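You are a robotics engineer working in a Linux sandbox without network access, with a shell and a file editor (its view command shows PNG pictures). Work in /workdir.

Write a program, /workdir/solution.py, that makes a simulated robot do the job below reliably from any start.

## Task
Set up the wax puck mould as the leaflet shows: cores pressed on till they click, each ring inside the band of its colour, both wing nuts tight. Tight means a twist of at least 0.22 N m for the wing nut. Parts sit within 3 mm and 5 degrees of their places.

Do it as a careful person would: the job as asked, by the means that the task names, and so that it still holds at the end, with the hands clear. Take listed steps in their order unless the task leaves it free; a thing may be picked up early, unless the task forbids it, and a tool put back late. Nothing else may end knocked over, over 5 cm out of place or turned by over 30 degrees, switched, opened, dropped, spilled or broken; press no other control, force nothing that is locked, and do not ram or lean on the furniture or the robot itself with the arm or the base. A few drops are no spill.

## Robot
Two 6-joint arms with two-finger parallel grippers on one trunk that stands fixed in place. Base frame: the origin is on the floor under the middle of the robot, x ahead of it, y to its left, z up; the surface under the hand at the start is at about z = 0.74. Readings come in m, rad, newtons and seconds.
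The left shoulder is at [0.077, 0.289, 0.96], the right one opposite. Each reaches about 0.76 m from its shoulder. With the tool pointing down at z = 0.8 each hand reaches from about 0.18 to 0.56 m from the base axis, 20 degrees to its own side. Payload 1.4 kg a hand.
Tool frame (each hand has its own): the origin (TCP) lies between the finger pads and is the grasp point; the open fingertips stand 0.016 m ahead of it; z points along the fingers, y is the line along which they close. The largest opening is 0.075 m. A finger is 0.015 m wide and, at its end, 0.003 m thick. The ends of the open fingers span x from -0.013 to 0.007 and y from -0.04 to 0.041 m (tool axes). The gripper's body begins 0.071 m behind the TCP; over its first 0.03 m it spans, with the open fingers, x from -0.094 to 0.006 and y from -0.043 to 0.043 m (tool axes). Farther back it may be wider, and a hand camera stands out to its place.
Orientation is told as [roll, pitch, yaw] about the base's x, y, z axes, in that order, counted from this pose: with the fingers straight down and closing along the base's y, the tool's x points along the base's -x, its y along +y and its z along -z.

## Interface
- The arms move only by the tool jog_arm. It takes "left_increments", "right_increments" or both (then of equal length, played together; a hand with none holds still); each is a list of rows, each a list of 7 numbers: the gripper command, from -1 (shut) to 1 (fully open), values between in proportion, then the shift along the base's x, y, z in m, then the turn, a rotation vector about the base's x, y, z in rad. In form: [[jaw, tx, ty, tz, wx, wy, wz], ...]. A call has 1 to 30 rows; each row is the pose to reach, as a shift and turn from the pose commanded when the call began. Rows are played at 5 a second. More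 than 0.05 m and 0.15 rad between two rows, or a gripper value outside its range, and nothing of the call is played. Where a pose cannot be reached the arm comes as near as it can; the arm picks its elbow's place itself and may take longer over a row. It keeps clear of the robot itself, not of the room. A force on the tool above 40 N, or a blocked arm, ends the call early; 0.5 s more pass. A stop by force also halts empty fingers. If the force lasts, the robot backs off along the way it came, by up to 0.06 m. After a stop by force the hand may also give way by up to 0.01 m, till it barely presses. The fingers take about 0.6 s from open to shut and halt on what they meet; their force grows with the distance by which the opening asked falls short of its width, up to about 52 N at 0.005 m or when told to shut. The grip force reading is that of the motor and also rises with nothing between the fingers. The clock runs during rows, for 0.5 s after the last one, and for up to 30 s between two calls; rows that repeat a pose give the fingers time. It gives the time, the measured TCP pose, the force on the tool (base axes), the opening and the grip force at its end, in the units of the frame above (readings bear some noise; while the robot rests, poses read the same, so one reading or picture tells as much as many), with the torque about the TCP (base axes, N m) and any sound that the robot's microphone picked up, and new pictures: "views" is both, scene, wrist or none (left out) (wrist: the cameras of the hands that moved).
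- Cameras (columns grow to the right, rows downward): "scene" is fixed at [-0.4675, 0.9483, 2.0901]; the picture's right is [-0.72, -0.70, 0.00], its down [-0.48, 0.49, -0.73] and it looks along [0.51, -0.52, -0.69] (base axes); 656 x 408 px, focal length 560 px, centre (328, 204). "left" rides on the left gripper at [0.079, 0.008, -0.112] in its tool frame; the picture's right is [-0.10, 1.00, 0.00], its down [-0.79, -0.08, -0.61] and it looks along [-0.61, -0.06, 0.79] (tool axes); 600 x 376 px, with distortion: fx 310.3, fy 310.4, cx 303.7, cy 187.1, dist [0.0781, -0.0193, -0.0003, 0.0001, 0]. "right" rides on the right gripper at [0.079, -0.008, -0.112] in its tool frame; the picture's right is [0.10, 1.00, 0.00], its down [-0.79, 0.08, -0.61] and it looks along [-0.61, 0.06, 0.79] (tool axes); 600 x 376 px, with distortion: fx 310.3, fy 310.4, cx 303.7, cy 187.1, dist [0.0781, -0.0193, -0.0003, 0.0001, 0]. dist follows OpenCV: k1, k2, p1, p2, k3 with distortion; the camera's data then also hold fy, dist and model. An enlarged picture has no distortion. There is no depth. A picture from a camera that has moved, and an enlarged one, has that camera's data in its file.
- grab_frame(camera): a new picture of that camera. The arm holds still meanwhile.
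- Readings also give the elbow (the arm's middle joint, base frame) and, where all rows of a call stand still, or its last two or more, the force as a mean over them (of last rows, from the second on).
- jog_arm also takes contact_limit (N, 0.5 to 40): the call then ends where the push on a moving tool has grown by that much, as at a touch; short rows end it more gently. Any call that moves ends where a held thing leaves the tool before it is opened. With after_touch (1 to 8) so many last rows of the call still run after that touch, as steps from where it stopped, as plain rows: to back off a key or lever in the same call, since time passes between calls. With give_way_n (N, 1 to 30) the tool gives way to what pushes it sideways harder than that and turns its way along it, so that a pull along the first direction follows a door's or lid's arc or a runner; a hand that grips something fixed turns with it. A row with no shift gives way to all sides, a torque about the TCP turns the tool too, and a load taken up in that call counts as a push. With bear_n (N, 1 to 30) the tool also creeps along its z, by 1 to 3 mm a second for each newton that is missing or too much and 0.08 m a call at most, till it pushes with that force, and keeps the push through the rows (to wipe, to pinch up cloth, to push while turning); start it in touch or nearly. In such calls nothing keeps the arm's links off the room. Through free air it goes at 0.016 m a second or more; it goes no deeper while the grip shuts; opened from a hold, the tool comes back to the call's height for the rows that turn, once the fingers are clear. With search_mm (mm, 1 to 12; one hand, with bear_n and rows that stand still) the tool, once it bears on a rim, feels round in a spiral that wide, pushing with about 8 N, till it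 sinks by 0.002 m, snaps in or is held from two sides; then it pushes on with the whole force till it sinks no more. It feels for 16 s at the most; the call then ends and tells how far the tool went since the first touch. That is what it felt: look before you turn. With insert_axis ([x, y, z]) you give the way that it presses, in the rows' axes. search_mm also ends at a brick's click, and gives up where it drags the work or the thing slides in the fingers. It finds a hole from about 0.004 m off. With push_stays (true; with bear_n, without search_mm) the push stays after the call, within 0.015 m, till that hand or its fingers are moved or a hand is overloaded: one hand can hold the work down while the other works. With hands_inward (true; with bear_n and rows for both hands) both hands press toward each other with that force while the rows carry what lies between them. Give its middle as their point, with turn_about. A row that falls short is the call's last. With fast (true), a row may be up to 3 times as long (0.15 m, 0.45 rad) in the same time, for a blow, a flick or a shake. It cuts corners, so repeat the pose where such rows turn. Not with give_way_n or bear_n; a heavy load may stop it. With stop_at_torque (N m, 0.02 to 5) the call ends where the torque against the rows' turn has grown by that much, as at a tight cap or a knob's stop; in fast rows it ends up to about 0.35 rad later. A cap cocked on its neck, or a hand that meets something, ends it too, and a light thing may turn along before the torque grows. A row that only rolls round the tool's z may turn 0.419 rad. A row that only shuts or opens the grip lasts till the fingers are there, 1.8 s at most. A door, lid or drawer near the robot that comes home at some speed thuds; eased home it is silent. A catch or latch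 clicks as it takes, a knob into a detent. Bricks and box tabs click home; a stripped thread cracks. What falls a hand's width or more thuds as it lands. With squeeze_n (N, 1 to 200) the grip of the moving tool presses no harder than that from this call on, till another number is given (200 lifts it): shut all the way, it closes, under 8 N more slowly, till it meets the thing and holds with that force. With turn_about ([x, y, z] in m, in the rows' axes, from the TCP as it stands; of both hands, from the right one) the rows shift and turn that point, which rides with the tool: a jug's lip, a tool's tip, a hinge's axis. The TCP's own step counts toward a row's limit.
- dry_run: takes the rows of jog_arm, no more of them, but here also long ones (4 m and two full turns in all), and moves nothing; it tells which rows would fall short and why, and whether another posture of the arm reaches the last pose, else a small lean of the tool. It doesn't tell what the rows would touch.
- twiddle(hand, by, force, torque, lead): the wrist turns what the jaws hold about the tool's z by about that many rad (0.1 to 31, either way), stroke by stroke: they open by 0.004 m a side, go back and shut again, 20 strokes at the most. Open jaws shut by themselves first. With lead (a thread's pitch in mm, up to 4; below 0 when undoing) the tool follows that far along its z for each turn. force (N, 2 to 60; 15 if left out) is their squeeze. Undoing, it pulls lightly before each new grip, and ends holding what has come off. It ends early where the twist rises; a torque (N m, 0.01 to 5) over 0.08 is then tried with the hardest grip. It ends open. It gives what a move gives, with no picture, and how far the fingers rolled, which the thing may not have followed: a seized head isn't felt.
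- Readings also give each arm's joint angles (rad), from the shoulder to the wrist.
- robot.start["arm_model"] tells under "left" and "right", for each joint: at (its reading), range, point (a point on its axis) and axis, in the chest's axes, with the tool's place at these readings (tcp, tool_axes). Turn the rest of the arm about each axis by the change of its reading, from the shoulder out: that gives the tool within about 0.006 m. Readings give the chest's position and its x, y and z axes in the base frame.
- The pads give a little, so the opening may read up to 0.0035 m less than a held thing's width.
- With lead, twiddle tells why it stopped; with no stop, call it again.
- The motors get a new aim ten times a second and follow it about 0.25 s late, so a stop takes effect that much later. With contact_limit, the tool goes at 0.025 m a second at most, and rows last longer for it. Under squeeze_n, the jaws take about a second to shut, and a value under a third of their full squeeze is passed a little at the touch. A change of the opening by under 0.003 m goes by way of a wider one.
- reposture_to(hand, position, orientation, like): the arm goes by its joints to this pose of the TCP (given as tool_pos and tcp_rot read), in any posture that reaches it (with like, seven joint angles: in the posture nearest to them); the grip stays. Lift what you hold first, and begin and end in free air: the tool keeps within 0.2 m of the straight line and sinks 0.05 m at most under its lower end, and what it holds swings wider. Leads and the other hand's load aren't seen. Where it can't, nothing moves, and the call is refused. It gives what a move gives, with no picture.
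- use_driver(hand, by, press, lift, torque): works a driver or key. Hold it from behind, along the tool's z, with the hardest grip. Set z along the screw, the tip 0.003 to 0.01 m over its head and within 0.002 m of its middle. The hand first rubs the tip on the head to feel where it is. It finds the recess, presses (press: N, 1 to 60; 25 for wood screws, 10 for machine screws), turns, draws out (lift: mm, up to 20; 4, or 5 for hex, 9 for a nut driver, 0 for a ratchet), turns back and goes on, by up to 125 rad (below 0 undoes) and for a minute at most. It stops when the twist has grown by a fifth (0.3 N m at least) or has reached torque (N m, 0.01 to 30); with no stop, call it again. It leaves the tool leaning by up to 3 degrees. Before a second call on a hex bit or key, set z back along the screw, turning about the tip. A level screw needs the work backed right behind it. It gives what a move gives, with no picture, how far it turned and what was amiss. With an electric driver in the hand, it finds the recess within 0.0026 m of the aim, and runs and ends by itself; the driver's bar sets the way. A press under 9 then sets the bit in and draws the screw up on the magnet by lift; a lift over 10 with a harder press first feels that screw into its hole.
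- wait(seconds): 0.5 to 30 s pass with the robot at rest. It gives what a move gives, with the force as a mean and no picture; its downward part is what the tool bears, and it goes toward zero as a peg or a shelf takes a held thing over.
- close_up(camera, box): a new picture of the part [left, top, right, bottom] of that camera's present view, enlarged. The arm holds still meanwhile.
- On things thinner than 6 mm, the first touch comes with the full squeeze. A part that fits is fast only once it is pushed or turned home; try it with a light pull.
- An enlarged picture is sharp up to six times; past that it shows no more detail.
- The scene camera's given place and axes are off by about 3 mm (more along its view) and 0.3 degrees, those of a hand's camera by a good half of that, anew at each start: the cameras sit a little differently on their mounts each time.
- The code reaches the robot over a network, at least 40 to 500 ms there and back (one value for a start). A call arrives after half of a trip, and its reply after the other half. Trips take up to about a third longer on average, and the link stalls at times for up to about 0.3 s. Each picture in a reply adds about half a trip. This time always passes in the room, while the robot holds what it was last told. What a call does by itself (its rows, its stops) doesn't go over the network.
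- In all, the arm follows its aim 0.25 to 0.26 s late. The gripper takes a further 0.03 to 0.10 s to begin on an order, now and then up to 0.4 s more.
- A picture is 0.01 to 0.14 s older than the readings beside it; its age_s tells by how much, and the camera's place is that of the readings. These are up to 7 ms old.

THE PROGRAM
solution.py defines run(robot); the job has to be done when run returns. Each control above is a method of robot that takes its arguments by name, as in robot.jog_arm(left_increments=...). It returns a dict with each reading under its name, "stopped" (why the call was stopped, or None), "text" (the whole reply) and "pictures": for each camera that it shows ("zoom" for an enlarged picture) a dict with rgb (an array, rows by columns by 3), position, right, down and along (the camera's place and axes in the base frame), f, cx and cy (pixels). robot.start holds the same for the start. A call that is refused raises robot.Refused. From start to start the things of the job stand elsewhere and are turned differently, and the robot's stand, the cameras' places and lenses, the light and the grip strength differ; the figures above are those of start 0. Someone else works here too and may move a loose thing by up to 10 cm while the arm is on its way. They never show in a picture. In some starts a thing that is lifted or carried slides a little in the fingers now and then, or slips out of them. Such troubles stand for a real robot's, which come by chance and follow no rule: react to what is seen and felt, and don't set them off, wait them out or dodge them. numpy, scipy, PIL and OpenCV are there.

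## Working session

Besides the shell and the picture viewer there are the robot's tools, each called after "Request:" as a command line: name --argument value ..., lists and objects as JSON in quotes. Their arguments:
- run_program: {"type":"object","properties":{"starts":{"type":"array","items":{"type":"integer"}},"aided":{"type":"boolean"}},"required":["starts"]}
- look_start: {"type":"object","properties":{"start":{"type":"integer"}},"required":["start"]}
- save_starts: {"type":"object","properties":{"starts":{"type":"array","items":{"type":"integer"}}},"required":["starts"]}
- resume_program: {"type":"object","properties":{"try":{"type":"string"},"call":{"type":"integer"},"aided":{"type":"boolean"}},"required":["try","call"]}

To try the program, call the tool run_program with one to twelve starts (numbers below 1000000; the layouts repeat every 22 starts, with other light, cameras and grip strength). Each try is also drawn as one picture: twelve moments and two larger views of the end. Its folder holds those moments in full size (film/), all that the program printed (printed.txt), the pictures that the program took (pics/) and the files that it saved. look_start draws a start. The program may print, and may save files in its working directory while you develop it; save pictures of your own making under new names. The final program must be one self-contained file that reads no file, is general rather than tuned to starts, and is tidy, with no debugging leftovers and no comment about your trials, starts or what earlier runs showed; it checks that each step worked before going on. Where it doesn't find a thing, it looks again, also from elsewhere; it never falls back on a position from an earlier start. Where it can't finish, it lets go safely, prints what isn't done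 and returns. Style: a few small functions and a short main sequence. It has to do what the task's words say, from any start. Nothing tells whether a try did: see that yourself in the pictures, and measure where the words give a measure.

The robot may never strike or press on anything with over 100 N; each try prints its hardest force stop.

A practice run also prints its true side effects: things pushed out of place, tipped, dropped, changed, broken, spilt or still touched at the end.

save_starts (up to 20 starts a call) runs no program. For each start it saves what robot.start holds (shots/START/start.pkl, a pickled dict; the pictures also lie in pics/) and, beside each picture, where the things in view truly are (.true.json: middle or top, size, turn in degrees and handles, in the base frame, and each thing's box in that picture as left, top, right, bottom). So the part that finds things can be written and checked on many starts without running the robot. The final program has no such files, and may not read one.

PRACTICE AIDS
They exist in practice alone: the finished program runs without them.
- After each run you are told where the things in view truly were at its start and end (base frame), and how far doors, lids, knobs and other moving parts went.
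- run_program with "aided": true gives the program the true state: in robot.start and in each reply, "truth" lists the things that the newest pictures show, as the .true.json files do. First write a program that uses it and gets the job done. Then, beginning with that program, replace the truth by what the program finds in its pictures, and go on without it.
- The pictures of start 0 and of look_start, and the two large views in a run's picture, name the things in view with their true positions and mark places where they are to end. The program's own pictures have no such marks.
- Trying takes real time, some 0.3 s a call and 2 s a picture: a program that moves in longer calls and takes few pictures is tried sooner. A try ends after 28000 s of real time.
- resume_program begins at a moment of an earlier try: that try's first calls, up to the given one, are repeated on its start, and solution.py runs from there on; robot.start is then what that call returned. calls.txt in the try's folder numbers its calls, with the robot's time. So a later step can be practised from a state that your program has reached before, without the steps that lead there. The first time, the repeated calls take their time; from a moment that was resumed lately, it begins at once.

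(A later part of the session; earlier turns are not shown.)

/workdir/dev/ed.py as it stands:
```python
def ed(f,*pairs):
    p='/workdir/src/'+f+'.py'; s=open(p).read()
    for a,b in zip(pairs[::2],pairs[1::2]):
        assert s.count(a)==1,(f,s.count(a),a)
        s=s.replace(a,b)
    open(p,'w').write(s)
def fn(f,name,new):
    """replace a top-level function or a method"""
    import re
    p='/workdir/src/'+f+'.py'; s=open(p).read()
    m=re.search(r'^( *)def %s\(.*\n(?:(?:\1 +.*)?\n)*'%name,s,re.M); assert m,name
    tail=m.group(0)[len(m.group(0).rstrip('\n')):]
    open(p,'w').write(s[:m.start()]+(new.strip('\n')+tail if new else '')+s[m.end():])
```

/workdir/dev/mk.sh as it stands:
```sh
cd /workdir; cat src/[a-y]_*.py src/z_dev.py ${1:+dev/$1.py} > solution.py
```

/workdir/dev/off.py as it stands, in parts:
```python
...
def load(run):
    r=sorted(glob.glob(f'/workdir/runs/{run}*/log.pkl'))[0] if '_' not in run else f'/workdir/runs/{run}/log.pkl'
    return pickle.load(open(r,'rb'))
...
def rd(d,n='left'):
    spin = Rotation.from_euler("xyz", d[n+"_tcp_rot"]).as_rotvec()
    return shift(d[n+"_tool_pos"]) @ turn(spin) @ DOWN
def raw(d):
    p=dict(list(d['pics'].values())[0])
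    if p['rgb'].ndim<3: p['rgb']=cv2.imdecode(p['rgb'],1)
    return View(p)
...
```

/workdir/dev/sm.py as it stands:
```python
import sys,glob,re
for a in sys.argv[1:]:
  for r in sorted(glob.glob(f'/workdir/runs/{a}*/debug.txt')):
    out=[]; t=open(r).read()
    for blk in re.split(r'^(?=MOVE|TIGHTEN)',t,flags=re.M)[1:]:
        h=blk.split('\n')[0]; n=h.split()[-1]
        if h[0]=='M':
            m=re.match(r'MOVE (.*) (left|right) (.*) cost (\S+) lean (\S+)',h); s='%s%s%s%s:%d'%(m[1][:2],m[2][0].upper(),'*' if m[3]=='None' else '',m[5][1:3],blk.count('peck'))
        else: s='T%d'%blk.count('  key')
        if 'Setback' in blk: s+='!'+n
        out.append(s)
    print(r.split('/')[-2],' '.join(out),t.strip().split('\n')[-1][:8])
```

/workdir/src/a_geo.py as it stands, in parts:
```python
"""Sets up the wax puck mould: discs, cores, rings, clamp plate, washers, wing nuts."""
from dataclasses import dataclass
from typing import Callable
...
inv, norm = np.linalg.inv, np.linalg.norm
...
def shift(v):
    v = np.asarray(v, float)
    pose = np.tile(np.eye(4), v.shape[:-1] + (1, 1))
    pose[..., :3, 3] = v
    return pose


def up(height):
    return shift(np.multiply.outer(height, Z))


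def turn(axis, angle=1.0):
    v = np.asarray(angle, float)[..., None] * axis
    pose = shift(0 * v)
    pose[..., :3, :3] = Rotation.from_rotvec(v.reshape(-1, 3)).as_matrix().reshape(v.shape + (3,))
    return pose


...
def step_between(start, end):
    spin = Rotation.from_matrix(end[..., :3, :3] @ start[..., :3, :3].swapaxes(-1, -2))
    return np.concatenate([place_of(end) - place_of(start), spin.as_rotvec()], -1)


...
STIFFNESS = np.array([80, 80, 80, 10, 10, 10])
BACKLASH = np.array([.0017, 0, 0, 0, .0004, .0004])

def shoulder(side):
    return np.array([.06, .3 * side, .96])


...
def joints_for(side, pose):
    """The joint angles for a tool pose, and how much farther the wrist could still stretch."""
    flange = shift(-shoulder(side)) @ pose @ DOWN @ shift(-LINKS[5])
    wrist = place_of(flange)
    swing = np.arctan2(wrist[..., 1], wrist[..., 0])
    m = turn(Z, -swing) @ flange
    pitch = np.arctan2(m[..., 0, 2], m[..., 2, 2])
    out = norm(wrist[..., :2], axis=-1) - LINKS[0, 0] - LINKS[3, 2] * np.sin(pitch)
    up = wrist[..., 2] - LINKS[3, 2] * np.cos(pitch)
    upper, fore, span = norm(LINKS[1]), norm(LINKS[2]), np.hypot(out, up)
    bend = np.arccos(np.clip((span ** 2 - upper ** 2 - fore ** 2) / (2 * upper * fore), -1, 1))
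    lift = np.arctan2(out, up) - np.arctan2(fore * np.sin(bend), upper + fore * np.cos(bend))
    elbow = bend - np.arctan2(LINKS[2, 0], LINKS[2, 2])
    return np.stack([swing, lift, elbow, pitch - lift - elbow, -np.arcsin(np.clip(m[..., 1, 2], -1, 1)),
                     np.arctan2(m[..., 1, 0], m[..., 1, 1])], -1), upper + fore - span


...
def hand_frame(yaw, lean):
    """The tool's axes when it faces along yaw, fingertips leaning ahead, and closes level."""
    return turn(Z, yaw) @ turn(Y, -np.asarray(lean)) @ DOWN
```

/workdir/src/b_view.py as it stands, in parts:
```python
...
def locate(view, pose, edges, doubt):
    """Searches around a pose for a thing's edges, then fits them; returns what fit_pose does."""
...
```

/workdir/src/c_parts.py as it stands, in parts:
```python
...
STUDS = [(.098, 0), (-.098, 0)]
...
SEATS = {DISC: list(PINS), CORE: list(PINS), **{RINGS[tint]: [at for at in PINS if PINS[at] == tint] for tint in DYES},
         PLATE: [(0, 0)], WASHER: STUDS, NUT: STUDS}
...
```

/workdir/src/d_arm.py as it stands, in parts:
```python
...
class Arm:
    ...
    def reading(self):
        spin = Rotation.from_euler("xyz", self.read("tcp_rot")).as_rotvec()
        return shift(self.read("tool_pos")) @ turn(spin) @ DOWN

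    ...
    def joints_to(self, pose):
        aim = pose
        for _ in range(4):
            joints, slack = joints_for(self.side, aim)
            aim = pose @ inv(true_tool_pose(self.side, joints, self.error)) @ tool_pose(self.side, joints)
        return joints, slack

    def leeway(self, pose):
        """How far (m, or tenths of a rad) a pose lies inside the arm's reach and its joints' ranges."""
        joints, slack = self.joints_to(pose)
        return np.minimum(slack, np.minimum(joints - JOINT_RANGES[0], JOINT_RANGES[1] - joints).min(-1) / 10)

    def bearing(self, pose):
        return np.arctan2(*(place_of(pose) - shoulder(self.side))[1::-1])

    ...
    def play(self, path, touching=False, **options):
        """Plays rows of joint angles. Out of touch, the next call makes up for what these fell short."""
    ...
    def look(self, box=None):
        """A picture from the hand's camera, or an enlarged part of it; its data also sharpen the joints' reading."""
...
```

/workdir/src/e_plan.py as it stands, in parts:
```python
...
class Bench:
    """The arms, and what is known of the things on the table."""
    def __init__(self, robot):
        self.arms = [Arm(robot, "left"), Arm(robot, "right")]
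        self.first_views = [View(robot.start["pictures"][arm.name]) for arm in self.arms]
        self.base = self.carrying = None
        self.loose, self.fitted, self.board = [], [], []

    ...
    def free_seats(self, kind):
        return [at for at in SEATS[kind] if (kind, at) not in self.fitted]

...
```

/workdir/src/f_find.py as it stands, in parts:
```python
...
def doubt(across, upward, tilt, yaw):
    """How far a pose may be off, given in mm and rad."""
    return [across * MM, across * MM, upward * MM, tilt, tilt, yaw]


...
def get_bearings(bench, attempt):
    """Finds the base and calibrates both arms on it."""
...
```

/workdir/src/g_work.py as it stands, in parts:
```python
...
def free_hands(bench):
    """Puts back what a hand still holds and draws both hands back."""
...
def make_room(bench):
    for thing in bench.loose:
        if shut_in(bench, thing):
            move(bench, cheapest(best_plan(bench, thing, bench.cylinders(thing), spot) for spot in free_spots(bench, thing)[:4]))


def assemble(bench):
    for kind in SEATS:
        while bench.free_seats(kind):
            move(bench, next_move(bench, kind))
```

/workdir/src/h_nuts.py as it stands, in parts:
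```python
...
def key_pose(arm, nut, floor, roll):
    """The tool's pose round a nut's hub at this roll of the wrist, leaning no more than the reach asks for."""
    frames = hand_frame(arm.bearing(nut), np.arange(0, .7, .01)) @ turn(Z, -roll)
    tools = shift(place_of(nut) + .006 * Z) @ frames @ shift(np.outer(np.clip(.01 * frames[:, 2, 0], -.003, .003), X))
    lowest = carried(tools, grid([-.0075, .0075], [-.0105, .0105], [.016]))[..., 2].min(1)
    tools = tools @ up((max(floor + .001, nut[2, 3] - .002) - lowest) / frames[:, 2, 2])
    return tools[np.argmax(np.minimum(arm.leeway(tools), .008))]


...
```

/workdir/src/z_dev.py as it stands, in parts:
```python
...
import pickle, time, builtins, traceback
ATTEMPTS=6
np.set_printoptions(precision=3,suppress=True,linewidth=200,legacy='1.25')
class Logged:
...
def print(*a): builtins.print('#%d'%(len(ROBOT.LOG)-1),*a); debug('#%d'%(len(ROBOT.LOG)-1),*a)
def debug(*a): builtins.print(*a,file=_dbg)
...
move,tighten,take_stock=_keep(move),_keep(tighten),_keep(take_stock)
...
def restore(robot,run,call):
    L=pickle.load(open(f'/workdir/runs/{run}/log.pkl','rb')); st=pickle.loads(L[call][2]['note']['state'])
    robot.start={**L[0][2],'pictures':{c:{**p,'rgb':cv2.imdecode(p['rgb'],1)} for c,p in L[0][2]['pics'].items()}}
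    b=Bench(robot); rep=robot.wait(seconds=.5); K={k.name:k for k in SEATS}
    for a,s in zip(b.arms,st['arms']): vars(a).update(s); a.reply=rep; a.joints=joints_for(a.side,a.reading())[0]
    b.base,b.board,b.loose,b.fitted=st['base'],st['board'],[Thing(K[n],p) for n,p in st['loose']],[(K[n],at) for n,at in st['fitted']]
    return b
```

```bash
cd /workdir; python3 - <<'E'
import sys; sys.path.insert(0,'dev')
from off import *
L=load('028_start8')
print(L[2][0],L[2][1].keys()); print(L[2][2]['text'][:1500]); print({k:v for k,v in L[2][2].items() if k not in('text','truth')})
L=load('027_start8'); print(L[0][2]['arm_model'])
E
```

```text
jog_arm dict_keys(['left_increments'])
clock: 153.8
left_tool_pos: [0.4403, 0.1017, 0.938]
left_tcp_rot: [-0.005, -0.08, -0.531]
left_wrist_force: [-1.4, 0.8, -0.6]
left_torque: [-0.04, 0.03, -0.03]
left_finger_gap: 0.0749
left_grip_force: 0.1
left_joint angles: [0.482, 0.764, 0.0, 0.925, 1.372, 1.562, -0.047]
left_elbow: [0.2393, 0.2044, 1.1511]
right_tool_pos: [0.19, -0.4797, 0.9961]
right_tcp_rot: [-0.033, -0.094, -0.781]
right_wrist_force: [0.2, 0.4, -0.3]
right_torque: [0.01, 0.02, 0.01]
right_finger_gap: 0.0749
right_grip_force: 0.1
right_joint angles: [-0.904, -0.113, 0.0, 1.857, 1.3, 1.592, -0.122]
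right_elbow: [0.0521, -0.2926, 1.2205]
left joints allow a turn about the tool's z of: [2.094, -2.094]
chest position: [0.0001, 0.0002, 0.96]
chest axes: [[1.0, 0.0, 0.0], [0.0, 1.0, 0.0], [0.0, 0.0, 1.0]]
{'stopped': None, 'clock': 153.8, 'left_tool_pos': [0.4403, 0.1017, 0.938], 'left_tcp_rot': [-0.005, -0.08, -0.531], 'left_wrist_force': [-1.4, 0.8, -0.6], 'left_torque': [-0.04, 0.03, -0.03], 'left_finger_gap': 0.0749, 'left_grip_force': 0.1, 'left_joint angles': [0.482, 0.764, 0.0, 0.925, 1.372, 1.562, -0.047], 'left_elbow': [0.2393, 0.2044, 1.1511], 'right_tool_pos': [0.19, -0.4797, 0.9961], 'right_tcp_rot': [-0.033, -0.094, -0.781], 'right_wrist_force': [0.2, 0.4, -0.3], 'right_torque': [0.01, 0.02, 0.01], 'right_finger_gap': 0.0749, 'right_grip_force': 0.1, 'right_joint angles': [-0.904, -0.113, 0.0, 1.857, 1.3, 1.592, -0.122], 'right_elbow': [0.0521, -0.2926, 1.2205], "left joints allow a turn about the tool's z of": [2.094, -2.094], 'chest position': [0.0001, 0.0002, 0.96], 'chest axes': [[1.0, 0.0, 0.0], [0.0, 1.0, 0.0], [0.0, 0.0, 1.0]]}
{'left': {'at': [0.52849, 0.25656, 0.0, 1.45892, 1.4392, 1.56783, 0.52552], 'range': [[-2.58309, 3.01942], [-1.53589, 2.05949], [0.0, 0.0], [0.03491, 3.05433], [-1.53589, 1.53589], [0.03491, 3.10669], [-2.05949, 2.05949]], 'point': [[0.06, 0.3, -0.0409], [0.0773, 0.2899, 0.0], [0.0773, 0.2899, 0.0], [0.1351, 0.2561, 0.2554], [0.3519, 0.1295, 0.2794], [0.3852, 0.1101, 0.2049], [0.3507, 0.1302, 0.1701]], 'axis': [[0.0, 0.0, -1.0], [0.5042, 0.8636, 0.0], [0.0, 0.0, 0.0], [0.5042, 0.8636, 0.0], [0.5042, 0.8636, 0.0], [0.8635, -0.5042, -0.0131], [0.0128, -0.004, 0.9999]], 'slides': [False, False, False, False, False, False, False], 'tcp': [0.305, 0.1308, 0.0397], 'tool_axes': [[-0.9999, 0.003, 0.0128], [0.003, 1.0, 0.004], [-0.0128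, 0.004, -0.9999]]}, 'right': {'at': [0.56461, 0.31311, 0.0, 1.53275, 1.29556, 1.57446, 0.56269], 'range': [[-2.58309, 3.01942], [-1.53589, 2.05949], [0.0, 0.0], [0.03491, 3.05433], [-1.53589, 1.53589], [0.03491, 3.10669], [-2.05949, 2.05949]], 'point': [[0.06, -0.3, -0.0409], [0.0769, -0.2893, 0.0], [0.0769, -0.2893, 0.0], [0.1456, -0.2458, 0.2512], [0.3585, -0.1109, 0.2423], [0.3919, -0.0897, 0.1683], [0.3586, -0.111, 0.133]], 'axis': [[0.0, 0.0, 1.0], [-0.5351, 0.8448, 0.0], [0.0, 0.0, 0.0], [-0.5351, 0.8448, 0.0], [-0.5351, 0.8448, 0.0], [-0.8448, -0.5351, 0.0], [0.0019, -0.0031, -1.0]], 'slides': [False, False, False, False, False, False, False], 'tcp': [0.3149, -0.1115, 0.0019], 'tool_axes': [[-1.0, -0.002, -0.0019], [-0.002, 1.0, -0.0031], [0.0019, -0.0031, -1.0]]}}
```

```bash
cd /workdir; python3 - <<'E'
import sys; sys.path.insert(0,'dev')
from off import *
np.set_printoptions(precision=3)
L=load('028_start8')
for k in range(2,54):
    n,kw,d=L[k]
    if 'left_joint angles' not in d: 
        v=raw(d); print(k,n,list(d['pics'].values())[0].get('age_s'),d.get('clock')); continue
    q=np.array(d['left_joint angles']); j=joints_for(1,rd(d))[0]
    qq=np.array([-q[0],q[1],q[3]-np.pi/2,q[4]-np.pi/2,q[5]-np.pi/2,q[6]])
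    print(k,(k-2)//2,n,len(kw.get('left_increments',[])),d['clock'],qq,((qq-j)*1000).round(),d['left_wrist_force'],d['left_torque'],d['left_elbow'],[l for l in d['text'].split('\n') if ':' not in l or 'reach' in l])
E
```

```text
2 0 jog_arm 23 153.8 [-0.482  0.764 -0.646 -0.199 -0.009 -0.047] [ 0. -3.  5. -2.  0.  2.] [-1.4, 0.8, -0.6] [-0.04, 0.03, -0.03] [0.2393, 0.2044, 1.1511] []
3 grab_frame 0.033 None
4 1 jog_arm 5 156.0 [-0.489  1.005 -0.864 -0.17  -0.007 -0.044] [ 1. -2.  3. -1. -1.  0.] [-1.2, 2.1, -0.2] [-0.03, 0.02, 0.03] [0.2752, 0.1869, 1.1004] []
5 grab_frame 0.045 None
6 2 jog_arm 4 158.0 [-0.483  0.958 -0.869 -0.264 -0.009 -0.045] [ 0.  4. -7.  5.  1. -0.] [-2.7, 0.4, -0.6] [0.0, 0.01, 0.03] [0.2687, 0.1893, 1.114] []
7 grab_frame 0.017 None
8 3 jog_arm 3 159.7 [-0.485  0.918 -0.878 -0.189 -0.011 -0.044] [ 1.  1. -1. -0. -0.  1.] [1.7, -0.9, 0.6] [-0.01, 0.0, 0.02] [0.2626, 0.1905, 1.1201] []
9 grab_frame 0.042 None
10 4 jog_arm 4 161.7 [-0.489  0.859 -0.679 -0.428 -0.009 -0.04 ] [ 0.  1.  1.  0. -1.  0.] [1.0, -0.8, 0.6] [0.01, -0.01, 0.01] [0.2539, 0.1966, 1.1346] []
11 grab_frame 0.044 None
12 5 jog_arm 4 163.7 [-0.489  0.977 -0.908 -0.143 -0.002 -0.049] [-1.  0. -0. -0. -0.  1.] [0.4, 0.0, 1.2] [0.01, 0.01, -0.01] [0.2724, 0.1865, 1.107] []
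13 grab_frame 0.039 None
14 6 jog_arm 3 165.5 [-0.487  1.079 -1.019 -0.07  -0.009 -0.044] [-1.  2. -1.  3.  1.  0.] [-1.7, 0.9, 0.5] [0.04, -0.01, -0.01] [0.2828, 0.1816, 1.0831] []
15 grab_frame 0.041 None
16 7 jog_arm 4 167.5 [-0.485  1.042 -0.859 -0.327 -0.014 -0.045] [ 1. -0.  1. -2. -0. -0.] [-3.2, 0.6, -1.3] [0.0, 0.01, -0.04] [0.2804, 0.1847, 1.0928] []
17 grab_frame 0.033 None
18 8 jog_arm 5 169.6 [-0.487  0.775 -0.69  -0.32  -0.009 -0.042] [ 0.  1. -1.  1. -1.  1.] [2.3, -1.1, 0.7] [0.03, 0.02, -0.02] [0.2393, 0.2072, 1.1474] []
19 grab_frame 0.024 None
20 9 jog_arm 4 171.6 [-0.485  0.958 -0.939 -0.115 -0.007 -0.047] [ 0.  2. -2.  0. -0. -0.] [-2.1, 0.3, 0.1] [0.02, -0.03, 0.03] [0.2682, 0.19, 1.1097] []
21 grab_frame 0.046 None
22 10 jog_arm 3 173.4 [-0.485  1.021 -1.014 -0.058 -0.009 -0.045] [ 1. -0. -0.  1. -2.  0.] [1.1, -0.1, 0.5] [0.01, -0.01, 0.04] [0.2777, 0.1863, 1.0983] []
23 grab_frame 0.015 None
24 11 jog_arm 4 175.6 [-0.49   1.065 -1.098 -0.18  -0.011 -0.04 ] [ 1. -2.  5. -3. -2. -2.] [2.2, -1.4, 1.4] [0.03, 0.03, -0.04] [0.2827, 0.1796, 1.0902] []
25 grab_frame 0.04 None
26 12 jog_arm 3 177.4 [-0.487  0.97  -0.841 -0.396 -0.005 -0.042] [-0.  1. -3.  2. -0.  1.] [-0.2, 0.6, 0.3] [-0.01, -0.05, 0.0] [0.2693, 0.1869, 1.1081] []
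27 grab_frame 0.042 None
28 13 jog_arm 3 179.2 [-0.487  1.096 -1.079 -0.245 -0.009 -0.044] [-1.  4. -9.  5. -1. -2.] [1.0, -0.7, 0.2] [0.01, 0.04, -0.01] [0.2853, 0.1772, 1.0828] []
29 grab_frame 0.023 None
30 14 jog_arm 5 181.4 [-0.483  0.915 -0.847 -0.093 -0.011 -0.052] [-0. -2.  2. -1. -1.  1.] [-1.2, 0.3, -0.1] [-0.02, -0.04, 0.0] [0.2628, 0.1905, 1.1203] []
31 grab_frame 0.042 None
32 15 jog_arm 4 183.3 [-0.487  0.953 -0.932 -0.264 -0.009 -0.045] [ 0. -2.  3. -3.  0.  1.] [-2.1, 0.9, -1.3] [-0.02, -0.02, 0.01] [0.2671, 0.1894, 1.1129] []
33 grab_frame 0.03 None
34 16 jog_arm 4 185.3 [-0.489  0.822 -0.51  -0.466 -0.007 -0.044] [-1.  2. -3.  1.  0.  0.] [1.5, -0.3, 0.0] [0.03, -0.04, -0.01] [0.2489, 0.2012, 1.1372] []
35 grab_frame 0.025 None
36 17 jog_arm 5 187.4 [-0.49   0.871 -0.892 -0.206 -0.009 -0.044] [ 1. -1.  2. -1. -1. -2.] [1.4, -0.5, -0.4] [0.01, 0.02, 0.02] [0.2555, 0.1946, 1.1294] []
37 grab_frame 0.04 None
38 18 jog_arm 5 189.7 [-0.487  1.023 -0.936 -0.269 -0.009 -0.044] [ 1.  2. -4.  2. -1.  1.] [-1.6, 0.7, -0.4] [-0.01, -0.01, 0.0] [0.2764, 0.1852, 1.0967] []
39 grab_frame 0.039 None
40 19 jog_arm 3 191.4 [-0.485  0.937 -0.85  -0.26  -0.007 -0.044] [-1.  2. -3.  2.  1.  2.] [1.7, -0.9, 0.5] [0.0, -0.01, 0.0] [0.2659, 0.1922, 1.1195] []
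41 grab_frame 0.041 None
42 20 jog_arm 4 193.3 [-0.483  0.789 -0.651 -0.309 -0.009 -0.045] [ 1. -2.  2.  0. -1. -0.] [0.8, -0.6, 0.4] [-0.02, -0.01, 0.0] [0.245, 0.2027, 1.145] []
43 grab_frame 0.036 None
44 21 jog_arm 3 195.1 [-0.487  0.85  -0.854 -0.117 -0.007 -0.045] [ 1.  1. -3.  1.  1.  1.] [-1.6, 0.9, -0.7] [-0.04, 0.0, 0.03] [0.2526, 0.1958, 1.132] []
45 grab_frame 0.021 None
46 22 jog_arm 6 197.4 [-0.492  1.108 -1.049 -0.245 -0.009 -0.042] [-1.  0. -1.  0.  1. -0.] [-0.9, 1.3, -0.6] [0.02, -0.04, -0.01] [0.2863, 0.1795, 1.0793] []
47 grab_frame 0.026 None
48 23 jog_arm 3 199.2 [-0.483  1.155 -1.164 -0.176 -0.011 -0.045] [ 1.  3. -6.  3. -1. -1.] [1.4, -1.3, 0.8] [0.0, 0.01, 0.02] [0.2919, 0.1797, 1.0678] []
49 grab_frame 0.031 None
50 24 jog_arm 6 201.5 [-0.483  0.902 -0.74  -0.072 -0.004 -0.047] [ 1. -2.  3. -2.  1. -0.] [-1.5, 0.4, -1.1] [-0.04, 0.02, 0.03] [0.2603, 0.194, 1.1223] []
51 grab_frame 0.039 None
52 25 jog_arm 4 203.6 [-0.487  0.909 -0.882 -0.178 -0.009 -0.042] [-0. -1. -1. -0. -1. -0.] [1.9, -0.2, -0.7] [-0.02, 0.0, -0.04] [0.262, 0.1948, 1.1182] []
53 grab_frame 0.024 None
```

```bash
cd /workdir; cat > dev/e18.py <<'E'
def go(robot):
    b=restore(robot,'027_start8',93); rng=np.random.default_rng(0)
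    a=b.arms[0]; az=a.bearing(b.base)
    def meas(tag):
        v=a.look()
        Q=locate(v,b.base,band_edges,doubt(14,14,.05,.05))[0]; Q,sh,_=locate(v,Q,band_edges,doubt(3,6,.05,.03))
        e=step_between(a.pose,b.base@inv(Q)@a.pose); R=turn(Z,-az)[:3,:3]
        debug(len(robot.LOG)-1,tag,'%.2f'%sh,a.joints[1:4],'slack %.1f'%(joints_for(a.side,a.reading())[1]*1000),((a.joints-j)[1:4]*1000).round(),(np.r_[R@e[:3],R@e[3:]]*1000).round(1))
        return abs((R@e[3:])[1])>.015
    for k in range(50):
        while True:
            T=shift([*(shoulder(a.side)+rng.uniform(.42,.58)*turn(Z,az)[:3,0])[:2],rng.uniform(.87,.95)])@hand_frame(az,rng.uniform(-.1,.35))
            j,s=a.joints_to(T)
            if k<26 and .001<s<(.016 if k%4 else .04) and j[3]<-.05: break
            if k>=26 and .015<s<.027 and j[3]<-.05: break
        a.go(T,pace=.03)
        if meas('go'):
            robot.wait(seconds=3)
            if not meas('   wait'): continue
            a.play(np.array([a.joints]*2))
            if not meas('   zero'): continue
            a.go(T)
            if not meas('   again'): continue
            a.go(shift(-.01*turn(Z,az)[:3,0])@T,T)
            if not meas('   inout'): continue
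            a.go(shift(-.05*turn(Z,az)[:3,0])@T); a.go(T)
            meas('   far inout')
E
sh dev/mk.sh e18
```

```text
(no output)
```

Request:
resume_program --try "027_start8" --call 93 --aided true

```text
start 8: the program ran to its end; ended at 258 s after 103 calls; force stops 0; side effects: none; picture: runs/029_start8/film.png
truly, at the start (base frame, m): mould base middle [0.52, 0.048, 0.773], turned -92.0 degrees; stamp disc middle [0.343, 0.415, 0.762], turned -70.0 degrees; mould ring middle [0.669, 0.259, 0.755], turned 37.0 degrees; stamp disc middle [0.366, 0.353, 0.762], turned -70.0 degrees; mould ring middle [0.542, 0.451, 0.755], turned -59.0 degrees; stamp disc middle [0.389, 0.291, 0.762], turned -70.0 degrees; mould ring middle [0.358, 0.121, 0.755], turned 160.0 degrees; stamp disc middle [0.412, 0.23, 0.762], turned -70.0 degrees; mould ring middle [0.66, 0.013, 0.755], turned -31.0 degrees; clamp plate middle [0.684, -0.318, 0.756], turned -75.0 degrees; thick washer middle [0.393, -0.025, 0.742], turned 24.0 degrees; thick washer middle [0.468, -0.379, 0.742], turned -64.0 degrees; mould core middle [0.453, -0.135, 0.76], turned 18.0 degrees; mould core middle [0.372, -0.121, 0.76], turned 20.0 degrees; mould core middle [0.593, -0.106, 0.76], turned -102.0 degrees; mould core middle [0.609, -0.153, 0.76], turned -112.0 degrees
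truly, at the end (base frame, m): mould base middle [0.52, 0.048, 0.773], turned -92.0 degrees; stamp disc middle [0.343, 0.415, 0.762], turned -70.0 degrees; mould ring middle [0.669, 0.259, 0.755], turned 37.0 degrees; stamp disc middle [0.366, 0.353, 0.762], turned -70.0 degrees; mould ring middle [0.542, 0.451, 0.755], turned -59.0 degrees; stamp disc middle [0.389, 0.291, 0.762], turned -70.0 degrees; mould ring middle [0.358, 0.121, 0.755], turned 160.0 degrees; stamp disc middle [0.412, 0.23, 0.762], turned -70.0 degrees; mould ring middle [0.66, 0.013, 0.755], turned -31.0 degrees; clamp plate middle [0.684, -0.318, 0.756], turned -75.0 degrees; thick washer middle [0.393, -0.025, 0.742], turned 24.0 degrees; thick washer middle [0.468, -0.379, 0.742], turned -64.0 degrees; mould core middle [0.453, -0.135, 0.76], turned 18.0 degrees; mould core middle [0.372, -0.121, 0.76], turned 20.0 degrees; mould core middle [0.593, -0.106, 0.76], turned -102.0 degrees; mould core middle [0.609, -0.153, 0.76], turned -112.0 degrees
```

```bash
cd /workdir; cat runs/029*/debug.txt
```

```text
3 go 1.00 [ 0.761 -0.641 -0.203] slack 30.0 [-31.  57. -39.] [-0.9 -1.6 -0.1 -1.3  1.4 -0.7]
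5 go 0.97 [ 1.011 -0.877 -0.159] slack 12.7 [ 14. -34.  25.] [-2.3 -0.7 -0.1 -1.   0.4 -0.2]
7 go 0.86 [ 0.945 -0.839 -0.284] slack 15.4 [  6.  16. -18.] [-2.1 -0.8 -0.4 -0.8 -0.1 -0.8]
9 go 0.89 [ 0.917 -0.888 -0.181] slack 12.7 [-6.  6. -4.] [-1.7 -0.8 -0.3 -0.7  0.  -0.2]
11 go 0.76 [ 0.867 -0.686 -0.425] slack 26.5 [ 2. -1.  2.] [-1.3 -0.8 -0.4 -0.9  0.6 -1.3]
13 go 0.99 [ 0.981 -0.913 -0.139] slack 11.0 [ 10. -30.  21.] [-2.3 -1.  -0.1 -0.6 -0.3 -1.2]
15 go 0.97 [ 1.069 -0.993 -0.087] slack 7.2 [-15.  22. -14.] [-3.6 -1.2 -0.3 -1.4 -0.5 -1.3]
17 go 0.90 [ 1.041 -0.866 -0.32 ] slack 13.5 [ -4.  28. -19.] [-2.6 -0.8 -0.5 -0.6  1.2 -1.8]
19 go 0.76 [ 0.777 -0.704 -0.312] slack 25.0 [ 20. -35.  19.] [-0.9 -0.4 -0.5 -1.6  1.1  0.6]
21 go 0.96 [ 0.949 -0.91  -0.127] slack 11.1 [-32.  43. -17.] [-2.1 -1.  -0.7 -1.7  1.5 -2.6]
23 go 0.97 [ 1.042 -1.064 -0.04 ] slack 4.7 [ 31. -55.  26.] [-2.1 -1.3  0.5 -0.5 -5.1 -2.3]
25 go 0.73 [ 1.061 -1.082 -0.182] slack 4.3 [-2.  6. -3.] [-4.4 -0.3 -0.9  0.  -2.   0.2]
27 go 0.86 [ 0.975 -0.795 -0.403] slack 17.8 [ -7.  45. -11.] [-8.8 -0.5 -7.2  0.7 23.4 -1.4]
29    wait 0.69 [ 0.976 -0.817 -0.403] slack 17.8 [ -6.  23. -11.] [-2.3 -0.5 -0.1 -1.1 -1.4 -1.5]
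31 go 0.38 [ 1.041 -1.052 -0.294] slack 5.2 [ -4. -19.  -1.] [ -0.9  -0.2   2.6  -1.5 -12.1  -0.7]
33 go 0.97 [ 0.923 -0.839 -0.09 ] slack 15.7 [12. 29. -5.] [-2.7  0.2 -1.  -0.7  3.2  0.7]
35 go 0.65 [ 0.959 -0.938 -0.254] slack 9.9 [ -8. -10.   0.] [-2.4 -0.8 -0.3 -1.7 -1.1 -1.2]
37 go 0.96 [ 0.828 -0.53  -0.46 ] slack 40.7 [ 1. 10. -2.] [-1.9 -0.3 -0.1  1.   1.1 -0.6]
39 go 0.74 [ 0.871 -0.884 -0.203] slack 12.6 [ 13. -28.  15.] [-1.3 -1.2 -0.7 -0.6  0.3 -2.3]
41 go 0.82 [ 1.006 -0.902 -0.293] slack 11.5 [ -9. -10.   4.] [-2.5 -1.8 -0.1 -0.1 -0.8 -2.9]
43 go 0.88 [ 0.931 -0.834 -0.269] slack 15.3 [  2.  23. -21.] [-1.6 -0.5 -0.4 -0.2  1.1 -1.2]
45 go 0.90 [ 0.795 -0.669 -0.302] slack 28.0 [ 2. -1. -5.] [-0.8 -1.2 -0.4 -0.8  1.  -2.6]
47 go 0.94 [ 0.86  -0.873 -0.102] slack 13.3 [  5. -29.  25.] [-1.  -0.4 -0.2 -1.2  0.1  0.3]
49 go 0.76 [ 1.111 -1.059 -0.239] slack 4.4 [  8. -33.  14.] [-1.8 -0.7  1.7 -0.9 -9.4 -1.5]
51 go 0.68 [ 1.084 -1.038 -0.269] slack 5.5 [  4.  31. -18.] [-4.5 -0.2 -0.9 -0.9 -1.1 -0.8]
53 go 0.91 [ 0.916 -0.734 -0.064] slack 22.4 [-13.  37.  -7.] [-2.   0.4 -0.4 -1.3  1.7  1.5]
55 go 0.89 [ 0.917 -0.905 -0.16 ] slack 11.6 [  8. -29.  11.] [-2.  -0.5 -0.1 -1.4 -0.4 -0.5]
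57 go 0.73 [ 0.798 -0.675 -0.375] slack 27.4 [ -3.  10. -14.] [-0.9 -0.3 -0.3 -0.4 -0.4 -1.1]
59 go 0.90 [ 0.935 -0.757 -0.061] slack 20.8 [-19.   2.  -3.] [-1.  -0.3  0.3 -1.8 -1.3 -0.4]
61 go 0.97 [ 0.911 -0.736 -0.207] slack 22.7 [16.  1.  6.] [-1.7 -0.3 -0.  -0.9  1.   0.2]
63 go 0.74 [ 0.814 -0.704 -0.355] slack 25.2 [-3.  1. -6.] [-1.2 -0.4  0.2 -1.5 -0.9 -0.8]
65 go 0.98 [ 0.965 -0.843 -0.171] slack 15.7 [  6. -29.  19.] [-2.1 -0.1 -0.3 -1.4  0.2  0.7]
67 go 0.87 [ 0.956 -0.746 -0.142] slack 21.5 [ -8.  23. -14.] [-1.3 -0.5 -0.  -1.9 -1.3  0.2]
69 go 0.91 [ 0.94  -0.761 -0.326] slack 21.2 [ 14. -17.   9.] [-1.9  0.4 -0.2 -2.2  0.4  0.1]
71 go 0.95 [ 0.815 -0.698 -0.087] slack 25.3 [ 12. -17.   5.] [-0.8  0.8  0.2 -0.7  1.9  2.8]
73 go 0.98 [ 0.838 -0.783 -0.086] slack 19.7 [-17.  20.  -5.] [-1.2  0.   0.2 -1.4  1.   0.6]
75 go 0.88 [ 0.958 -0.781 -0.357] slack 19.0 [-14.  15.  -8.] [-1.8  1.1  0.1 -0.7  0.1  1.3]
77 go 0.95 [ 0.937 -0.754 -0.186] slack 21.1 [12.  0. -1.] [-1.8  0.6 -0.7 -2.2  0.5  1.2]
79 go 0.91 [ 0.904 -0.722 -0.161] slack 23.5 [ 3. -6. -0.] [-1.4 -0.5 -0.  -1.   0.5  0.6]
81 go 0.63 [ 0.922 -0.822 -0.357] slack 16.1 [-5.  4.  4.] [-1.6 -0.3  0.1 -2.1 -1.8 -0.4]
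83 go 0.59 [ 1.005 -0.836 -0.447] slack 16.0 [ 2. -4. -0.] [-2.3 -0.3 -0.1 -0.6 -1.1 -1.8]
85 go 0.99 [ 0.884 -0.817 -0.123] slack 17.0 [ 4.  2. -4.] [-1.6 -0.5 -0.2 -0.5  0.9 -0.7]
87 go 0.92 [ 0.912 -0.76  -0.076] slack 20.8 [-17.   1.   1.] [-1.4 -0.4 -0.1 -1.4 -0.3 -0.2]
89 go 0.65 [ 0.945 -0.769 -0.439] slack 20.4 [10. -2.  8.] [-2.  -1.1  0.1 -2.  -1.9 -2.5]
91 go 0.73 [ 0.932 -0.794 -0.371] slack 18.3 [-12.  27. -16.] [-1.5 -0.2  0.3  1.  -2.1 -0.1]
93 go 0.90 [ 0.939 -0.779 -0.079] slack 19.6 [ 22. -49.  23.] [-1.6  0.1  0.  -2.2  0.1  1.9]
95 go 0.92 [ 0.933 -0.783 -0.281] slack 19.2 [ -4.  21. -10.] [-1.7 -0.3  0.1 -1.5 -0.  -0.5]
97 go 0.98 [ 0.85  -0.794 -0.069] slack 18.3 [-5.  9. -7.] [-1.  -0.6  0.1  0.6  0.3  0.4]
99 go 1.00 [ 0.784 -0.73  -0.153] slack 22.9 [ 12. -26.  16.] [-0.9 -0.8 -0.3 -2.5  2.4 -0.8]
101 go 0.65 [ 0.88  -0.68  -0.479] slack 27.1 [-16.  10.  -1.] [-1.6 -2.3  0.2 -1.1 -0.8 -5.4]
103 go 0.98 [ 0.899 -0.761 -0.171] slack 20.8 [ 2.  6. -7.] [-1.5 -0.8 -0.1 -0.9  0.7 -2. ]
cpu 21.577221877000003
```

```bash
cd /workdir; python3 - <<'E'
import sys; sys.path.insert(0,'dev')
from ed import *
ed('a_geo','"""The joint angles for a tool pose, and how much farther the wrist could still stretch."""','"""The joint angles for a tool pose, and how much farther the arm may still stretch."""',
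 'upper + fore - span','upper + fore - span - ELBOW_MARGIN',
 'BACKLASH = np','ELBOW_MARGIN = .007                # the readings of a fully stretched arm are unsteady\nBACKLASH = np')
ed('h_nuts','np.minimum(arm.leeway(tools), .008)','np.minimum(arm.leeway(tools), .005)')
E
cat > dev/e19.py <<'E'
def go(robot):
    b=restore(robot,'027_start8',622)
    for at in *STUDS, STUDS[0]: tighten(b,at)
    free_hands(b)
E
sh dev/mk.sh e19; cat dev/pl.py
```

```text
from off import *
import json,types
def layout(k):
    S=pickle.load(open(f'/workdir/shots/{k}/start.pkl','rb')); T=[]
    for f in sorted(glob.glob(f'/workdir/shots/{k}/pics/*.true.json'))[::-1]:
        for t in json.load(open(f))['things']:
            if not any(u['centre']==t['centre'] for u in T):
                im=S['pictures'][f.split('_')[-1].split('.')[0]]['rgb']; b=t.get('box',[0,0,9,9]); t['rb']=np.subtract(*im[max(b[1],0):b[3],max(b[0],0):b[2]].reshape(-1,3).mean(0)[[0,2]]/np.median(im,(0,1))[[0,2]]); T.append(t)
    b=Bench(types.SimpleNamespace(start=S))
    N={'stamp disc':DISC,'mould core':CORE,'clamp plate':PLATE,'thick washer':WASHER,'wing nut':NUT,'mould base':BASE}
    rings=sorted([t for t in T if t['name']=='mould ring'],key=lambda t:-t['rb'])
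    for t in T:
        kind=N.get(t['name']) or (RINGS['orange' if rings.index(t)<2 else 'teal'] if t in rings else None)
        if kind is None: continue
        P=shift([*t['centre'][:2],kind.foot])@turn(Z,np.radians(t['yaw']))
        if kind is BASE: b.base=P
        else: b.loose.append(Thing(kind,P))
        if kind is DISC: b.board.append([*place_of(P),.045])
    return b
def one(k):
    b=layout(k); out=[]; t0=time.time()
    if k==11: b.base=shift([-.038,0,0])@b.base
    for t in b.loose:
        if shut_in(b,t):
            p=best_plan(b,t,b.cylinders(t),free_spots(b,t)[0]); out.append('ASIDE %s %.1f/%d'%(t.kind.name,p.cost,round(np.degrees(np.pi-tilt_of(p.grasp))))); t.pose=p.end
    for kind in SEATS:
        for it in range(9):
            if not b.free_seats(kind) or not any(t.kind is kind for t in b.loose): break
            try: p=next_move(b,kind)
            except Failed as e: out.append(str(e)); break
            if p.arm is None: out.append('NONE '+kind.name); break
            if p.cost>2.5 or not p.at: out.append('%s%s%s %.1f/%d'%(kind.name[:2],p.arm.name[0].upper(),'' if p.at else '*STAGE',p.cost,round(np.degrees(np.pi-tilt_of(p.grasp)))))
            if p.at: b.loose.remove(p.thing); b.fitted.append((kind,p.at))
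            else: p.thing.pose=p.end
    return '%d (%ds): '%(k,time.time()-t0)+' '.join(out)
if __name__=='__main__':
    from multiprocessing import Pool
    for r in Pool(2).imap(one,[int(a) for a in sys.argv[1:]] or range(22)): print(r)
```

Request:
resume_program --try "027_start8" --call 622 --aided true

```text
start 8: the program crashed; ended at 1101 s after 4 calls; force stops 0; side effects: none; picture: runs/030_start8/film.png
truly, at the start (base frame, m): mould base middle [0.52, 0.048, 0.773], turned -92.0 degrees; stamp disc middle [0.343, 0.415, 0.762], turned -70.0 degrees; mould ring middle [0.669, 0.259, 0.755], turned 37.0 degrees; stamp disc middle [0.366, 0.353, 0.762], turned -70.0 degrees; mould ring middle [0.542, 0.451, 0.755], turned -59.0 degrees; stamp disc middle [0.389, 0.291, 0.762], turned -70.0 degrees; mould ring middle [0.358, 0.121, 0.755], turned 160.0 degrees; stamp disc middle [0.412, 0.23, 0.762], turned -70.0 degrees; mould ring middle [0.66, 0.013, 0.755], turned -31.0 degrees; clamp plate middle [0.684, -0.318, 0.756], turned -75.0 degrees; thick washer middle [0.393, -0.025, 0.742], turned 24.0 degrees; thick washer middle [0.468, -0.379, 0.742], turned -64.0 degrees; mould core middle [0.453, -0.135, 0.76], turned 18.0 degrees; mould core middle [0.372, -0.121, 0.76], turned 20.0 degrees; mould core middle [0.593, -0.106, 0.76], turned -102.0 degrees; mould core middle [0.609, -0.153, 0.76], turned -112.0 degrees
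truly, at the end (base frame, m): mould base middle [0.52, 0.048, 0.773], turned -92.0 degrees; stamp disc middle [0.336, 0.41, 0.762], turned -98.0 degrees; mould ring middle [0.669, 0.259, 0.755], turned 37.0 degrees; stamp disc middle [0.187, 0.472, 0.744], turned 17.0 degrees; mould ring middle [0.542, 0.451, 0.755], turned -59.0 degrees; stamp disc middle [0.39, 0.292, 0.762], turned -69.0 degrees; mould ring middle [0.358, 0.121, 0.755], turned 160.0 degrees; mould ring middle [0.66, 0.013, 0.755], turned -31.0 degrees; clamp plate middle [0.688, -0.316, 0.756], turned -79.0 degrees; thick washer middle [0.393, -0.025, 0.742], turned 24.0 degrees; thick washer middle [0.468, -0.379, 0.742], turned -64.0 degrees; mould core middle [0.453, -0.135, 0.76], turned 18.0 degrees; mould core middle [0.372, -0.121, 0.76], turned 20.0 degrees; mould core middle [0.628, -0.017, 0.747], turned 4.0 degrees; mould core middle [0.609, -0.153, 0.76], turned -112.0 degrees; wing nut middle [0.559, -0.153, 0.75], turned 71.0 degrees
Traceback (most recent call last):
  File "solution.py", line 1202, in run
    try: (globals().get('go') or _run)(ROBOT)
         ~~~~~~~~~~~~~~~~~~~~~~~~~~~~~^^^^^^^
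  File "solution.py", line 1213, in go
    for at in *STUDS, STUDS[0]: tighten(b,at)
                                ~~~~~~~^^^^^^
  File "solution.py", line 1195, in g
    def g(bench,*a): ROBOT.note(state=pickle.dumps(state_of(bench))); return f(bench,*a)
                                                                             ~^^^^^^^^^^
  File "solution.py", line 1123, in tighten
    see_mould(bench, arm)
    ~~~~~~~~~^^^^^^^^^^^^
  File "solution.py", line 899, in see_mould
    raise Failed("the base is not where it was")
<run_path>.Failed: the base is not where it was
```

```bash
cd /workdir; cat runs/030*/debug.txt | cut -c1-170 | head -150
```

```text
TIGHTEN (0.098, 0) left #1
  #4 see mould 0.17 [ 1.8 -1.1  3.3 -0.7  1.2 -1.9]
cpu 0.14730620799999994
```

```bash
cd /workdir; cat > src/y_main.py <<'E'


# ---------------------------------------------------------------- the job

PATIENCE = 4                       # setbacks in a row, with no step done between them


def left_to_do(bench):
    parts = [f"{len(bench.free_seats(kind))} x {kind.name} not fitted" for kind in SEATS if bench.free_seats(kind)]
    return parts + [f"{len(STUDS) - len(bench.tight)} x wing nut not tight"] * (len(bench.tight) < len(STUDS))


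def run(robot):
    bench, setbacks = Bench(robot), []
    while setbacks.count(left_to_do(bench)) < PATIENCE:
        try:
            free_hands(bench)
            if bench.base is None:
                get_bearings(bench, len(setbacks))
            take_stock(bench, len(setbacks))
            make_room(bench)
            assemble(bench)
            for at in *STUDS, STUDS[0]:
                tighten(bench, at)
            free_hands(bench)
            return print("The mould is set up.")
        except (Failed, robot.Refused) as trouble:
            print("Setback:", trouble)
            setbacks.append(left_to_do(bench))
    print("Not done:", ", ".join(left_to_do(bench)))
    with suppress(Failed, robot.Refused):
        free_hands(bench)
E
python3 - <<'E'
import sys; sys.path.insert(0,'dev')
from ed import *
ed('a_geo','from dataclasses','from contextlib import suppress\nfrom dataclasses')
ed('e_plan','self.loose, self.fitted, self.board = [], [], []','self.loose, self.fitted, self.board, self.tight = [], [], [], set()')
ed('h_nuts','''< .002:
                return''','''< .002:
                return bench.tight.add(at)''')
ed('z_dev','ATTEMPTS=6\n','')
E
sh dev/mk.sh
```

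```text
(no output)
```

Request:
run_program --starts '[21,16]' --aided true

```text
start 21: the program ran to its end; ended at 2181 s after 1008 calls; force stops 0; side effects: none; picture: runs/031_start21/film.png
truly, at the start (base frame, m): mould base middle [0.458, -0.043, 0.773], turned -90.0 degrees; stamp disc middle [0.334, 0.361, 0.762], turned -67.0 degrees; mould ring middle [0.622, 0.09, 0.755], turned 97.0 degrees; stamp disc middle [0.36, 0.3, 0.762], turned -67.0 degrees; mould ring middle [0.644, 0.243, 0.755], turned 49.0 degrees; stamp disc middle [0.386, 0.239, 0.762], turned -67.0 degrees; mould ring middle [0.545, 0.261, 0.755], turned 28.0 degrees; stamp disc middle [0.412, 0.179, 0.762], turned -67.0 degrees; mould ring middle [0.531, 0.162, 0.755], turned -17.0 degrees; clamp plate middle [0.632, -0.297, 0.756], turned -86.0 degrees; thick washer middle [0.278, -0.258, 0.742], turned -147.0 degrees; thick washer middle [0.66, -0.095, 0.742], turned -41.0 degrees; mould core middle [0.402, -0.479, 0.76], turned 59.0 degrees; mould core middle [0.581, 0.018, 0.76], turned -170.0 degrees; mould core middle [0.587, -0.118, 0.76], turned -109.0 degrees; mould core middle [0.489, -0.481, 0.76], turned -177.0 degrees
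truly, at the end (base frame, m): mould base middle [0.458, -0.043, 0.773], turned -90.0 degrees; stamp disc middle [0.417, -0.002, 0.758], turned 146.0 degrees; mould ring middle [0.499, -0.084, 0.769], turned 78.0 degrees; stamp disc middle [0.418, -0.084, 0.758], turned -47.0 degrees; mould ring middle [0.497, -0.002, 0.769], turned 17.0 degrees; stamp disc middle [0.497, -0.002, 0.758], turned -88.0 degrees; mould ring middle [0.417, -0.084, 0.769], turned -14.0 degrees; stamp disc middle [0.498, -0.084, 0.758], turned -78.0 degrees; mould ring middle [0.417, -0.002, 0.769], turned -34.0 degrees; clamp plate middle [0.457, -0.043, 0.801], turned -90.0 degrees; thick washer middle [0.458, -0.142, 0.792], turned -60.0 degrees; thick washer middle [0.458, 0.055, 0.792], turned 79.0 degrees; mould core middle [0.418, -0.085, 0.783], turned 116.0 degrees; mould core middle [0.498, -0.002, 0.783], turned -164.0 degrees; mould core middle [0.498, -0.084, 0.783], turned -110.0 degrees; mould core middle [0.418, -0.003, 0.783], turned -114.0 degrees
#84 Setback: stopped in row 7 (left hand): the held thing left the tool; the commanded pose is now the measured one
#123 Setback: the disc is not where it was
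#360 Setback: the teal ring is not where it was
#521 Setback: the washer does not go on
#886 Setback: the fingers do not get round the nut
#919 Setback: the fingers do not get round the nut
#963 Setback: the fingers do not get round the nut
#1007 Setback: the fingers do not get round the nut
#1007 Not done:

start 16: the program ran to its end; ended at 1670 s after 804 calls; force stops 0; side effects: none; picture: runs/031_start16/film.png
truly, at the start (base frame, m): mould base middle [0.484, -0.027, 0.773], turned -90.0 degrees; stamp disc middle [0.445, 0.339, 0.762], turned -90.0 degrees; mould ring middle [0.664, -0.014, 0.755], turned -107.0 degrees; stamp disc middle [0.445, 0.273, 0.762], turned -90.0 degrees; mould ring middle [0.543, 0.151, 0.755], turned -50.0 degrees; stamp disc middle [0.445, 0.207, 0.762], turned -90.0 degrees; mould ring middle [0.243, -0.017, 0.755], turned 140.0 degrees; stamp disc middle [0.445, 0.141, 0.762], turned -90.0 degrees; mould ring middle [0.656, 0.265, 0.755], turned -145.0 degrees; clamp plate middle [0.575, -0.332, 0.756], turned -97.0 degrees; thick washer middle [0.358, -0.085, 0.742], turned 44.0 degrees; thick washer middle [0.38, -0.165, 0.742], turned 78.0 degrees; mould core middle [0.622, -0.098, 0.76], turned -121.0 degrees; mould core middle [0.702, -0.127, 0.76], turned -128.0 degrees; mould core middle [0.408, -0.284, 0.76], turned -90.0 degrees; mould core middle [0.374, -0.243, 0.76], turned 89.0 degrees
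truly, at the end (base frame, m): mould base middle [0.484, -0.027, 0.773], turned -90.0 degrees; stamp disc middle [0.444, 0.014, 0.758], turned 134.0 degrees; mould ring middle [0.444, 0.014, 0.769], turned -120.0 degrees; stamp disc middle [0.524, 0.015, 0.758], turned -56.0 degrees; mould ring middle [0.523, 0.015, 0.769], turned -73.0 degrees; stamp disc middle [0.444, -0.068, 0.758], turned -120.0 degrees; mould ring middle [0.444, -0.069, 0.769], turned 41.0 degrees; stamp disc middle [0.524, -0.067, 0.758], turned -101.0 degrees; mould ring middle [0.525, -0.067, 0.769], turned -180.0 degrees; clamp plate middle [0.483, -0.028, 0.801], turned -90.0 degrees; thick washer middle [0.485, 0.072, 0.792], turned 116.0 degrees; thick washer middle [0.484, -0.125, 0.792], turned -47.0 degrees; mould core middle [0.524, -0.068, 0.783], turned -124.0 degrees; mould core middle [0.524, 0.014, 0.783], turned -123.0 degrees; mould core middle [0.444, -0.068, 0.783], turned -64.0 degrees; mould core middle [0.444, 0.014, 0.783], turned 114.0 degrees
#265 Setback: the orange ring is not where it was
#462 Setback: the washer is not where it was
#804 The mould is set up.
```

```bash
cd /workdir; python3 dev/sm.py 031; cat runs/031*/printed.txt
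```

```text
031_start16 diR.5:2 diL.4:10 diL.4:1 diL.0:2 coR.8:2 coR.6:2 coR.2:2 coR.1:1 orR.8:0!#257 orR.8:1 orL.6:12 teL.4:5 teR.0:2 clR.3:5 waL.2:6 waR.2:0!#459 waR.2:6 wiL.2:1 wiR.1:1 T14 T14 T1 cpu 206.
031_start21 diL.5:1 diL.3:0!#75 diL.3:0!#112 diL.3:1 diL.4:3 diL.0:1 coL.6:1 coR.4:3 coR.2:3 coR.0:3 orL.6:1 orL.2:1 teL.5:0!#358 teL.6:5 teL.4:5 clR.5:1 waR.7:30!#458 waR.7:1 waR.0:1 wiL.1:1 wiR.0:1 T14 T15 T1!#879 T1!#913 T1 T1!#956 T1 T1!#1000 cpu 359.
#265 Setback: the orange ring is not where it was
#462 Setback: the washer is not where it was
#804 The mould is set up.
#84 Setback: stopped in row 7 (left hand): the held thing left the tool; the commanded pose is now the measured one
#123 Setback: the disc is not where it was
#360 Setback: the teal ring is not where it was
#521 Setback: the washer does not go on
#886 Setback: the fingers do not get round the nut
#919 Setback: the fingers do not get round the nut
#963 Setback: the fingers do not get round the nut
#1007 Setback: the fingers do not get round the nut
#1007 Not done: 
```

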